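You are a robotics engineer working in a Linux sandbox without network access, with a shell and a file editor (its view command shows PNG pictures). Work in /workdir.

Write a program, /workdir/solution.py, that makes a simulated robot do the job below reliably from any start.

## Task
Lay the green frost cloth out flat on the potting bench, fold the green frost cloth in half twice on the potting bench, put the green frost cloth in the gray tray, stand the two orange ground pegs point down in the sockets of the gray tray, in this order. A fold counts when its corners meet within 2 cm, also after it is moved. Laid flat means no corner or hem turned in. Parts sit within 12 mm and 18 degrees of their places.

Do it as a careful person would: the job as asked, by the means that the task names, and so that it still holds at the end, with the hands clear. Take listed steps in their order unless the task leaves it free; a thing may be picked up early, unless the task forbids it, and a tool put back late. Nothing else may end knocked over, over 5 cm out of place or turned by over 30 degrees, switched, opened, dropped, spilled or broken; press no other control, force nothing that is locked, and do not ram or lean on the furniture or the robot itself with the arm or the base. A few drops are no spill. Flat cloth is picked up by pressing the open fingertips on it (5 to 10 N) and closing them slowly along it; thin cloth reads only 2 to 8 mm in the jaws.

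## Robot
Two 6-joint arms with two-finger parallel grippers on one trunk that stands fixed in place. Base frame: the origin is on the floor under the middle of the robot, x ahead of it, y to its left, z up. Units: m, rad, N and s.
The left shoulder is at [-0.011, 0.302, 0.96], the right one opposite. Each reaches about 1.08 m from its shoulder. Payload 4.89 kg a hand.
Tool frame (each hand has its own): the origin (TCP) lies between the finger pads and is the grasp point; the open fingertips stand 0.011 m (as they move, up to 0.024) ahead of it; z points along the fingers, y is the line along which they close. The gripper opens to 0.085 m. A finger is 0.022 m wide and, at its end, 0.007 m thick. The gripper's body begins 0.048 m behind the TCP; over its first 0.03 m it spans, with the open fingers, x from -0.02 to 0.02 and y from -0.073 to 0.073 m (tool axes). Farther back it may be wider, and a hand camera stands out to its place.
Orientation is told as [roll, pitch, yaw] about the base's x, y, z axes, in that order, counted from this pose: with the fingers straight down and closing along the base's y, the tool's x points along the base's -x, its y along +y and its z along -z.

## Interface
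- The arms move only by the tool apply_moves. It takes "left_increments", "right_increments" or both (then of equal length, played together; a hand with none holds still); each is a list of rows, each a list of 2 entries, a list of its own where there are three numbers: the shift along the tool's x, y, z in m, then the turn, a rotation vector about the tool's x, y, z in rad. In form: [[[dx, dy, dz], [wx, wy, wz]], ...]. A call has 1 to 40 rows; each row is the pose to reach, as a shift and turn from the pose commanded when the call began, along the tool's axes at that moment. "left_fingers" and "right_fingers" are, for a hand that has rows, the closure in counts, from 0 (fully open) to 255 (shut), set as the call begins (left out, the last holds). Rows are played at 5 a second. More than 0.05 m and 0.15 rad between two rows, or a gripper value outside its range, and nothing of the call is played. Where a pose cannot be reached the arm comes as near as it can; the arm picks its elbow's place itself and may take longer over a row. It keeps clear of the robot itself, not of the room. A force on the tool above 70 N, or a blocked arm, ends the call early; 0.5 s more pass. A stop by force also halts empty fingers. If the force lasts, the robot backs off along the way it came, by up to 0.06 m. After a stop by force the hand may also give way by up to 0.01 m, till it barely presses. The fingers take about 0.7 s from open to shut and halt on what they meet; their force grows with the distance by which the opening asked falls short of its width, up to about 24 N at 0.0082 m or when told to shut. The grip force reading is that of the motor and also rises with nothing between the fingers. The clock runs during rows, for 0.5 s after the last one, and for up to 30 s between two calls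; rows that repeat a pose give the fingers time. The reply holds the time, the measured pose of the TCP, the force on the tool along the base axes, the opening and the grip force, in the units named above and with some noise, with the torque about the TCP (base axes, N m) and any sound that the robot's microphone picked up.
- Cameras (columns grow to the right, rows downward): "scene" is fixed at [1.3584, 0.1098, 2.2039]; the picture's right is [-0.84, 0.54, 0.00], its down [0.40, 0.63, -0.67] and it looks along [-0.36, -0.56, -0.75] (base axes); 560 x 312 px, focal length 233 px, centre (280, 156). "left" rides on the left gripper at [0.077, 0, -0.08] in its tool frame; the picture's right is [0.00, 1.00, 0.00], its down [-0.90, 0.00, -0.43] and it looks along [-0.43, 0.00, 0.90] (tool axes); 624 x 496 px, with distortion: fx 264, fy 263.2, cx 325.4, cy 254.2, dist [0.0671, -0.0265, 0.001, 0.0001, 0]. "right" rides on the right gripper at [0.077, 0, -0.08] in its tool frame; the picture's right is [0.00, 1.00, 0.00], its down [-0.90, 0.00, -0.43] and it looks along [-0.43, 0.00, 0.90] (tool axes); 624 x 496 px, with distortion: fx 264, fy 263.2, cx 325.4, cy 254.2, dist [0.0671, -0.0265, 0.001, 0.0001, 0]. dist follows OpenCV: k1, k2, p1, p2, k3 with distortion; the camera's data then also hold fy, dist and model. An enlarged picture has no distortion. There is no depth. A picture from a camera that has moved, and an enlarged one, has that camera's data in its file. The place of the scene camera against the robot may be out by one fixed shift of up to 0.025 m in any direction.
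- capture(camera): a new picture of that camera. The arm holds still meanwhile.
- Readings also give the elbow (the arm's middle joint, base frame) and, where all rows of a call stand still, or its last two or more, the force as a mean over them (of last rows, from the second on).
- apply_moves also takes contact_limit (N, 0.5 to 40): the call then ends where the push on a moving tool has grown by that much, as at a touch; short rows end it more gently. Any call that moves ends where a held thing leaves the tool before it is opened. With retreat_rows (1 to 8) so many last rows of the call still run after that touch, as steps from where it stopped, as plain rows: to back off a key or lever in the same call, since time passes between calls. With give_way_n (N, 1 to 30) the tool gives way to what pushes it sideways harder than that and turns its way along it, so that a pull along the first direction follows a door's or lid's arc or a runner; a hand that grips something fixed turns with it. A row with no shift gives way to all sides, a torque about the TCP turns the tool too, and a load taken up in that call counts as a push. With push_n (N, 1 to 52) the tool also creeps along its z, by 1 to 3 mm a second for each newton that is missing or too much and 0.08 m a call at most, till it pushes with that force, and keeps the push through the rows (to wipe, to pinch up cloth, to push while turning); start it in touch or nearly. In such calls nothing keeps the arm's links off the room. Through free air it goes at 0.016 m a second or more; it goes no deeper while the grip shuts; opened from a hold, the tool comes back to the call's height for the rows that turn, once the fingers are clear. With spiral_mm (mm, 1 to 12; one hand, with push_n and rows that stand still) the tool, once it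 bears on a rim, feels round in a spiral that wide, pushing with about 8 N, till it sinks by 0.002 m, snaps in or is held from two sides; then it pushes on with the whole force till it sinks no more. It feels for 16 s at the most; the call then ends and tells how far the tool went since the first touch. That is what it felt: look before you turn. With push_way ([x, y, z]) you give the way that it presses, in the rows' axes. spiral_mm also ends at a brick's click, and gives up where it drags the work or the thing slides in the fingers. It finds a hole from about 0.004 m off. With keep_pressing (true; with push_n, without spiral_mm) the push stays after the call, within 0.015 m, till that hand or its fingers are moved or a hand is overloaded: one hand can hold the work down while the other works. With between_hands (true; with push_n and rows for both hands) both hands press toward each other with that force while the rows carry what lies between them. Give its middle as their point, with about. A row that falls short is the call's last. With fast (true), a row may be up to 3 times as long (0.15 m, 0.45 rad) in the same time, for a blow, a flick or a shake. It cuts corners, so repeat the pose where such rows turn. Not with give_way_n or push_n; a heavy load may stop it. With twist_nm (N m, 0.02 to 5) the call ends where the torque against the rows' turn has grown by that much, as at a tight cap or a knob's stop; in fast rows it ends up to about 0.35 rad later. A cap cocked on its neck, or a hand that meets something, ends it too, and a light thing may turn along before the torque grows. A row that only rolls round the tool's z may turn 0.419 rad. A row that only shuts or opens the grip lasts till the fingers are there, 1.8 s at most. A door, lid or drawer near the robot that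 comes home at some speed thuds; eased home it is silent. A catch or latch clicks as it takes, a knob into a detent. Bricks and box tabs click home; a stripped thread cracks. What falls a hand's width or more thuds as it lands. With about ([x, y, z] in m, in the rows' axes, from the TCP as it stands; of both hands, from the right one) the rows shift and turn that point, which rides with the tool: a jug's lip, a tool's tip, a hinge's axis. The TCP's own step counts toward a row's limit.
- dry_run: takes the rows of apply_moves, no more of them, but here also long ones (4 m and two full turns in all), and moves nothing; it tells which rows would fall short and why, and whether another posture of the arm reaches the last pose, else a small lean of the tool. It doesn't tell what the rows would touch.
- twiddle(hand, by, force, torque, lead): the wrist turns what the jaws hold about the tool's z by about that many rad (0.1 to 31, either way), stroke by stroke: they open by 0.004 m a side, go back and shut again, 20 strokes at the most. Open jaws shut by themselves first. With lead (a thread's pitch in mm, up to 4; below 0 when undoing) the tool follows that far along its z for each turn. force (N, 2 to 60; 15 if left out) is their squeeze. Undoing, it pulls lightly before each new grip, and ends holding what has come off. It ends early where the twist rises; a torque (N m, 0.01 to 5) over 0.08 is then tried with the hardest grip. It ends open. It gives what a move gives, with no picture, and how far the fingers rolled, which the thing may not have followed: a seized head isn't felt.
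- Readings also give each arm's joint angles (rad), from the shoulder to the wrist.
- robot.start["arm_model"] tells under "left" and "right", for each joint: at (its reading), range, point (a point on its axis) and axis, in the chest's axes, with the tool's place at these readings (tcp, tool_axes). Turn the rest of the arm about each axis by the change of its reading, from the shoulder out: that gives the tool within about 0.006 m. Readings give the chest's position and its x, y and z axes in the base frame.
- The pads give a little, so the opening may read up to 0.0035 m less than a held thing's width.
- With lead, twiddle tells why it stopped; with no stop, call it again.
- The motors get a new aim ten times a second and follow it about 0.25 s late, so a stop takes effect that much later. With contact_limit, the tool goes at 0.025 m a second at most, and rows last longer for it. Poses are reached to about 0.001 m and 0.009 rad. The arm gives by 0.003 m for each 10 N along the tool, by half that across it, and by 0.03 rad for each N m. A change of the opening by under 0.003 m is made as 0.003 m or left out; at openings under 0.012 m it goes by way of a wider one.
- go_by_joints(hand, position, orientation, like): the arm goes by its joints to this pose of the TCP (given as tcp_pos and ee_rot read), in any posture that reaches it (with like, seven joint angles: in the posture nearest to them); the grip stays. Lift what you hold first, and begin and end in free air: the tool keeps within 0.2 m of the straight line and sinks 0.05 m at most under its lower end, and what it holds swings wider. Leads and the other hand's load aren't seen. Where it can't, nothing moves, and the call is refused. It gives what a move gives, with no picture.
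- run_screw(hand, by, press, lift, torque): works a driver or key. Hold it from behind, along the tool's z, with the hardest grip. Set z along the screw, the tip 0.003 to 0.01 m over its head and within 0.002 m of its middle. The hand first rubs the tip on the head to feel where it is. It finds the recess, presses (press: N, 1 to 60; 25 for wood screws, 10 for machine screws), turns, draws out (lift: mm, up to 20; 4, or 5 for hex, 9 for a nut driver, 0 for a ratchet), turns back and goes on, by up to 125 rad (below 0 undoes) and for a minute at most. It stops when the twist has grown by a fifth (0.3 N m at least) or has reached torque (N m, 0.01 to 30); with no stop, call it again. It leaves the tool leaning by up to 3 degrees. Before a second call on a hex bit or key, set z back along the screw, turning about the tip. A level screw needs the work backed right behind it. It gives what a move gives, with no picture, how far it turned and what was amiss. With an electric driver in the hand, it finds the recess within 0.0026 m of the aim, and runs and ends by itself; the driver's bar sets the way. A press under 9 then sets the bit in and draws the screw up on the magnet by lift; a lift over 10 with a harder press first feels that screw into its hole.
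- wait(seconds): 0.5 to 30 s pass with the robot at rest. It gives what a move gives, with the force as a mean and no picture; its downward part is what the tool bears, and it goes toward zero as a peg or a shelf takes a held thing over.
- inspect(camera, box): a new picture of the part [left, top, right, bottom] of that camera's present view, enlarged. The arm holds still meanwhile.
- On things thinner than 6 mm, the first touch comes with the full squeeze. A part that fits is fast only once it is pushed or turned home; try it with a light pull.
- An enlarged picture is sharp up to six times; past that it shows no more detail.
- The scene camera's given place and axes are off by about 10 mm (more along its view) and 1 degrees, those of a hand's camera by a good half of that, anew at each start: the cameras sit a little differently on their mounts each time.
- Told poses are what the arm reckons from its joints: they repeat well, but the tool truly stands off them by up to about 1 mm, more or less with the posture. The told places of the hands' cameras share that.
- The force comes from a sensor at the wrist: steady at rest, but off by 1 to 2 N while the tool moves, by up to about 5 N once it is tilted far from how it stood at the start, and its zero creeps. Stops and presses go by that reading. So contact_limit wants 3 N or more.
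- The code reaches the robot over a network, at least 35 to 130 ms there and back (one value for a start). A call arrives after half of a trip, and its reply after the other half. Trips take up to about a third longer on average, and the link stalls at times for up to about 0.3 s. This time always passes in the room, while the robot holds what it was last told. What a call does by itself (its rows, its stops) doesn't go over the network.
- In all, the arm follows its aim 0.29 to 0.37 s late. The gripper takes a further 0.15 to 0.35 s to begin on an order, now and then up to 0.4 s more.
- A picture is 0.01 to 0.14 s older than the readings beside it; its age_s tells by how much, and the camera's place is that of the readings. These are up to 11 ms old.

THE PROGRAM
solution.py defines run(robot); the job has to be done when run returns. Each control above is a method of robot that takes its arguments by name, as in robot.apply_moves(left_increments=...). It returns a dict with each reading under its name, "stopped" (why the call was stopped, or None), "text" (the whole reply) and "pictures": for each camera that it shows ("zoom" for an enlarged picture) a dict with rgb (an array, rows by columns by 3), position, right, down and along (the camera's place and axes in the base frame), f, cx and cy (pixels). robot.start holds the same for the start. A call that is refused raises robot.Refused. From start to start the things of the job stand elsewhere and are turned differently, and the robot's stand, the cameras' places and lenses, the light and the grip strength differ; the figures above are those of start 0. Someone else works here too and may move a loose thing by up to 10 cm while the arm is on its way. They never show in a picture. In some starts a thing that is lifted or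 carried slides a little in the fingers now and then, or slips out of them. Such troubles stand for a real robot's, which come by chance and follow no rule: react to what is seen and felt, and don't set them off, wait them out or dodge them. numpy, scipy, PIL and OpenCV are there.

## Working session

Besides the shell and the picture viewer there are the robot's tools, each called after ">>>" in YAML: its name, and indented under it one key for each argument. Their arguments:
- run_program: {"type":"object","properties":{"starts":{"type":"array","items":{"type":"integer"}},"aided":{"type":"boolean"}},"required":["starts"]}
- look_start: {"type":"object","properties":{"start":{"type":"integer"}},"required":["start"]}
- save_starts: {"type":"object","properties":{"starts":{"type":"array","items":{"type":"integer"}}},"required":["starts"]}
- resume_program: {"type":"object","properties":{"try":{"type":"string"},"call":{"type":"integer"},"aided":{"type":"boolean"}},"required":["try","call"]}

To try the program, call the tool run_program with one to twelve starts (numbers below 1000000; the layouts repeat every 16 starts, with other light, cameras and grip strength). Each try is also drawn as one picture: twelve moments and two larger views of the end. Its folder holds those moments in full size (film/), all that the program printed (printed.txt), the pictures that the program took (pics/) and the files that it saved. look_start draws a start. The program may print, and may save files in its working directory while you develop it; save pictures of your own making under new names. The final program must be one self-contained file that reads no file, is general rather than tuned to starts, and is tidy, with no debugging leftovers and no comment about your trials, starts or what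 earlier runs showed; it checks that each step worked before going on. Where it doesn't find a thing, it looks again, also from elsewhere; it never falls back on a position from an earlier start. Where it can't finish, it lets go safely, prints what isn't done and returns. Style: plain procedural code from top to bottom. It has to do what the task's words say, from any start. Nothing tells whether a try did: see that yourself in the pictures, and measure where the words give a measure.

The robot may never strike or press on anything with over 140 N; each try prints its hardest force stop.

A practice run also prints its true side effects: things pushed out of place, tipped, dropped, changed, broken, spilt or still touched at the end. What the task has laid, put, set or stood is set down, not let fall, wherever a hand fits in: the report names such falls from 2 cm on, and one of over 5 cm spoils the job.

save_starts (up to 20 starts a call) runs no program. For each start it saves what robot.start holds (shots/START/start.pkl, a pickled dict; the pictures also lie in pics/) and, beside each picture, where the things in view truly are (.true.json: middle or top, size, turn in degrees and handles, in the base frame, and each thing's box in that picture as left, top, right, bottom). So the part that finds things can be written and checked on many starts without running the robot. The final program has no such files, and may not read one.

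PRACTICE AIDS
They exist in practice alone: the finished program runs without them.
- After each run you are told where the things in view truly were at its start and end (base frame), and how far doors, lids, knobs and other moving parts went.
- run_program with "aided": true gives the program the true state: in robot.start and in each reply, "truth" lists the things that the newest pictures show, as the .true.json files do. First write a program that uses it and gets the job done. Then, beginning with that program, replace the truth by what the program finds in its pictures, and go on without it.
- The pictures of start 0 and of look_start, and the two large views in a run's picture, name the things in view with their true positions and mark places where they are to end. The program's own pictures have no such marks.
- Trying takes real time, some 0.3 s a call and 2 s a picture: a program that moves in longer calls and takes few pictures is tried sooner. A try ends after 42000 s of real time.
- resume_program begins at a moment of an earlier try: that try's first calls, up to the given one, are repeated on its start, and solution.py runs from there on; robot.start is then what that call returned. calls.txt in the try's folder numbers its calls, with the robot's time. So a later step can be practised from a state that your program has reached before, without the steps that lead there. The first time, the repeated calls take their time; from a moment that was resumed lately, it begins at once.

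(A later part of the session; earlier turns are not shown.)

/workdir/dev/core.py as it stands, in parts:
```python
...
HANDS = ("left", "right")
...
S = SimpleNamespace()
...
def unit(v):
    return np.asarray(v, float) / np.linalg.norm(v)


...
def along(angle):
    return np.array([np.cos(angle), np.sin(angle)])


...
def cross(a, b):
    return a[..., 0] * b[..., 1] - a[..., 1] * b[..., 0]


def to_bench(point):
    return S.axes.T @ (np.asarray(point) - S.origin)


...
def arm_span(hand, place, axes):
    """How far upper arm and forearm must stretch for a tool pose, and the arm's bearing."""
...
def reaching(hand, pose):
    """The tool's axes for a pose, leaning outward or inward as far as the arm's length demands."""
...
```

View /workdir/dev/m.png

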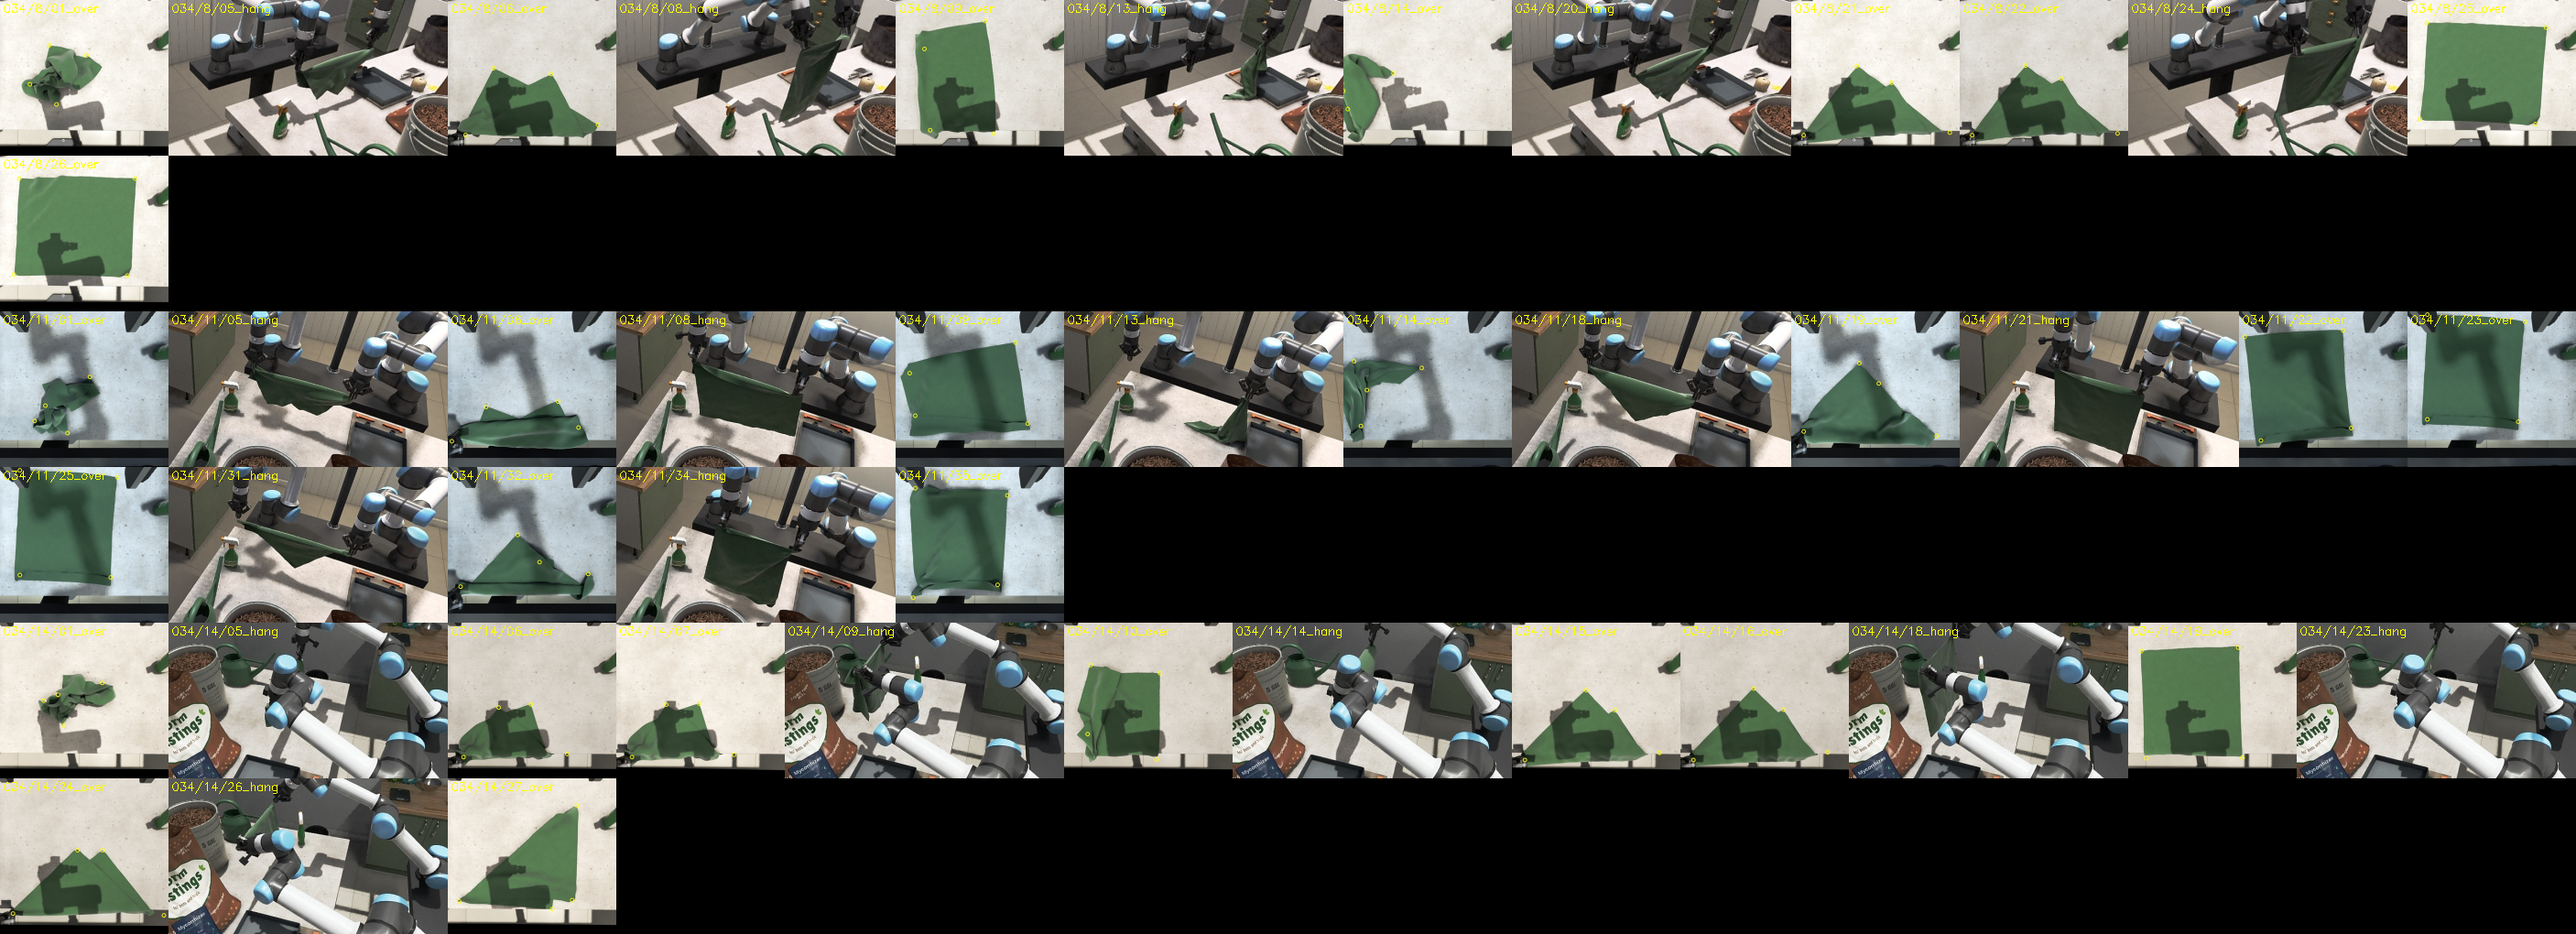

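```bash
cd /workdir; cat dev/geo.py | head -20; cat > dev/kin.py <<'E'
import sys, pickle, numpy as np
np.set_printoptions(suppress=True, precision=3, linewidth=200)
exec(open('/workdir/dev/core.py').read())
note = lambda *a: None
LAY = {0:(0.864,-0.05,0),1:(0.752,-0.399,-45),9:(0.823,-0.328,-45),2:(0.764,0.25,0),3:(0.814,0.2,0),7:(0.714,0.2,0),5:(0.914,0.2,0),8:(0.714,0.3,0),10:(0.714,0.35,0),11:(0.514,0.3,0),13:(0.814,0.15,0),14:(0.864,0.25,0),15:(0.664,0.25,0)}
def layout(n):
    x, y, a = LAY[n]; S.origin = np.array([x, y, 0.8]); S.axes = Rotation.from_euler('z', np.radians(a)).as_matrix()
    S.shoulder = {h: to_bench([0.06, s*0.42, 0.96]) for h, s in zip(HANDS, (1, -1))}
def skeleton(hand, place, axes):
    span, bearing = arm_span(hand, place, axes)
    side = np.array([*along(bearing + np.pi / 2), 0]); offset = (-0.134 if hand == 'left' else 0.134) * side
    base, centre = S.shoulder[hand], place - 0.242 * axes[:, 2]
    wrist = centre - 0.1 * unit(np.cross(axes[:, 2], side))
    way = unit(wrist - offset - base); run = min(0.425, (span**2 + 0.425**2 - 0.392**2) / (2*span))
    elbow = base + run*way + np.sqrt(0.425**2 - run**2) * np.cross(way, side)
    joints = np.array([base, base+offset, elbow+offset, elbow, wrist-offset, wrist, centre, place-0.06*axes[:, 2], place+axes@[0.06, 0, -0.08]])
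    return np.concatenate([np.linspace(a, b, 12) for a, b in zip(joints, joints[1:])])
def clearance(l, r, names=False):
    P = {h: np.array([*p, 0, 0, 0][:6], float) for h, p in zip(HANDS, (l, r))}
    a, b = (skeleton(h, P[h][:3], reaching(h, P[h])) for h in HANDS)
    d = np.linalg.norm(a[:, None] - b[None], axis=2); i, j = np.unravel_index(d.argmin(), d.shape)
    N = 'shoulder upper elbow fore w1 w2 tool cam'.split()
    return (round(d.min(), 3), N[i//12], N[j//12]) if names else d.min()
if __name__ == '__main__':
    h = np.pi/2
    for n, l, r, ok in [(1, (-0.28,-0.2,0.3,-h), (-0.27,-0.47,0.31,h), 0), (1, (-0.16,-0.24,0.33,-h), (-0.16,-0.69,0.33,h), 0), (1, (-0.21,-0.2,0.25,0), (-0.2,-0.67,0.26,0), 0),
        (1, (-0.2,-0.26,0.03,0.81,0.3), (0.058,-0.564,0.23,0.66), 0), (0, (-0.24,-0.31,0.1,-0.17,0.3), (0.03,-0.55,0.23,0.66), 0), (0, (-0.3,-0.2,0.045,-np.pi), (-0.11,-0.18,0.13,2.39), 0),
        (1, (-0.3,-0.2,0.045,0), (-0.3,-0.75,0.045,0), 1), (1, (-0.266,-0.2,0.17,0), (-0.266,-0.79,0.17,0), 1), (1, (-0.3,-0.2,0.045,0), (-0.1,-0.37,0.03,h), 1), (9, (-0.264,-0.2,0.23,-h), (-0.264,-0.61,0.23,h), 1),
        (1, (-0.21,-0.237,0.03,0.66,0.2), (0.058,-0.564,0.23,0.66), 1), (0, (-0.3,-0.2,0.15,0), (-0.3,-0.6,0.15,0), 1)]:
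        layout(n); print(n, 'ok' if ok else 'BLOCK', clearance(l, r, True))
E
python3 dev/kin.py; python3 - <<'E'
import re
t=open('/workdir/runs/034_start9/log.txt').read()
print([l[-260:] for l in t.split('\n') if 'SHORT' in l])
t=open('/workdir/runs/034_start1/log.txt').read()
for l in t.split('\n'):
    if 'SHORT' in l: print(l[l.find('row'):][:200])
E
```

```text
import numpy as np, cv2, json, pickle, glob
TR={0:(0.864,-0.05,0),1:(0.752,-0.399,-45),2:(0.764,0.25,0),3:(0.814,0.2,0),4:(0.714,0.2,0),5:(0.914,0.2,0),6:(0.764,0.25,0),7:(0.714,0.2,0),8:(0.714,0.3,0),9:(0.823,-0.328,-45),10:(0.714,0.35,0),11:(0.514,0.3,0),12:(0.714,0.3,0),13:(0.814,0.15,0),14:(0.864,0.25,0),15:(0.664,0.25,0)}
def Wb(n,P):
    x,y,a=TR[n%16]; a=np.radians(a); M=np.array([[np.cos(a),-np.sin(a),0],[np.sin(a),np.cos(a),0],[0,0,1]])
    return np.array(P,float)@M.T+[x,y,0.8]
def load(f):
    c=json.load(open(f.replace('.png','.json'))); c={k:np.array(v) if isinstance(v,list) else v for k,v in c.items()}
    c['rgb']=cv2.imread(f)[...,::-1].copy(); return c
def proj(c,P):
    d=np.array(P)-c['position']; z=d@c['along']; x=d@c['right']/z; y=d@c['down']/z
    if 'dist' in c:
        k1,k2,p1,p2,k3=c['dist']; r=x*x+y*y; s=1+k1*r+k2*r*r+k3*r**3
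        x,y=x*s+2*p1*x*y+p2*(r+2*x*x), y*s+p1*(r+2*y*y)+2*p2*x*y
    return np.stack([c['cx']+c['f']*x, c['cy']+c.get('fy',c['f'])*y],-1)
def ray(c,uv):
    K=np.array([[c['f'],0,c['cx']],[0,c.get('fy',c['f']),c['cy']],[0,0,1]])
    x,y=cv2.undistortPoints(np.array([[uv]],float),K,c.get('dist',np.zeros(5)))[0,0]
    return x*c['right']+y*c['down']+c['along']
1 BLOCK (np.float64(0.15), 'upper', 'upper')
1 BLOCK (np.float64(0.148), 'w1', 'upper')
1 BLOCK (np.float64(0.153), 'w1', 'upper')
1 BLOCK (np.float64(0.124), 'w1', 'upper')
0 BLOCK (np.float64(0.154), 'w2', 'upper')
0 BLOCK (np.float64(0.125), 'w2', 'w1')
1 ok (np.float64(0.252), 'w2', 'upper')
1 ok (np.float64(0.198), 'w2', 'upper')
1 ok (np.float64(0.197), 'tool', 'w1')
9 ok (np.float64(0.171), 'upper', 'upper')
1 ok (np.float64(0.161), 'w1', 'upper')
0 ok (np.float64(0.347), 'w2', 'w1')
[" (array([-0.26, -0.61,  0.14]), array([ 0.02650632, -0.451     ,  0.4014032 ,  0.        , -0.29048473,  0.        ]))} ['right hand out of reach, approached as far as the arm can: row 1 (row 1: the arm would meet the other arm; short by 0.008 m and 0.0 rad)']"]
row 2 (row 2: the arm would meet the other arm; short by 0.006 m and 0.0 rad)']
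row 1 (row 1: the arm would meet the other arm; short by 0.006 m and 0.0 rad)']
row 10 (row 10: the arm would meet the other arm; short by 0.016 m and 0.07 rad)', 'right hand out of reach, approached as far as the arm can: row 10 (row 10: the arm would meet the other arm; short b
row 1 (row 1: the arm would meet the other arm; short by 0.032 m and 0.07 rad)']
row 12 (row 12: the arm would meet the other arm; short by 0.009 m and 0.035 rad)', 'right hand out of reach, approached as far as the arm can: row 12 (row 12: the arm would meet the other arm; short 
row 1 (row 1: the arm would meet the other arm; short by 0.032 m and 0.0 rad)']
```

```bash
cd /workdir; ls; ls dev; wc -l dev/*.py
```

```text
__pycache__
dev
old
pics
runs
shots
solution.py
start0
cal
cal.py
core.py
dbg.py
e1.py
e10.py
e2.py
e3.py
e4.py
e5.py
e6.py
e7.py
e8.py
e9.py
exp.txt
flat.py
geo.py
kin.py
l.sh
left.png
lib0.py
lib1.py
m.png
mk.sh
montage.py
right.png
scene.png
show.py
t1.py
t2.py
t3.py
t4.py
t5.py
v.sh
x1.py
x10.py
x2.py
x3.py
x4.py
x5.py
x6.py
x7.py
x8.py
x9.py
   56 dev/cal.py
  526 dev/core.py
   68 dev/dbg.py
   23 dev/e1.py
   14 dev/e10.py
   14 dev/e2.py
   23 dev/e3.py
   32 dev/e4.py
   39 dev/e5.py
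   24 dev/e6.py
   10 dev/e7.py
   33 dev/e8.py
   13 dev/e9.py
  229 dev/flat.py
   18 dev/geo.py
   30 dev/kin.py
   78 dev/lib0.py
  158 dev/lib1.py
   17 dev/montage.py
    9 dev/show.py
   16 dev/t1.py
   32 dev/t2.py
   14 dev/t3.py
   15 dev/t4.py
   12 dev/t5.py
   24 dev/x1.py
    2 dev/x10.py
   48 dev/x2.py
   28 dev/x3.py
   38 dev/x4.py
   33 dev/x5.py
   18 dev/x6.py
   18 dev/x7.py
   25 dev/x8.py
   14 dev/x9.py
 1751 total
```

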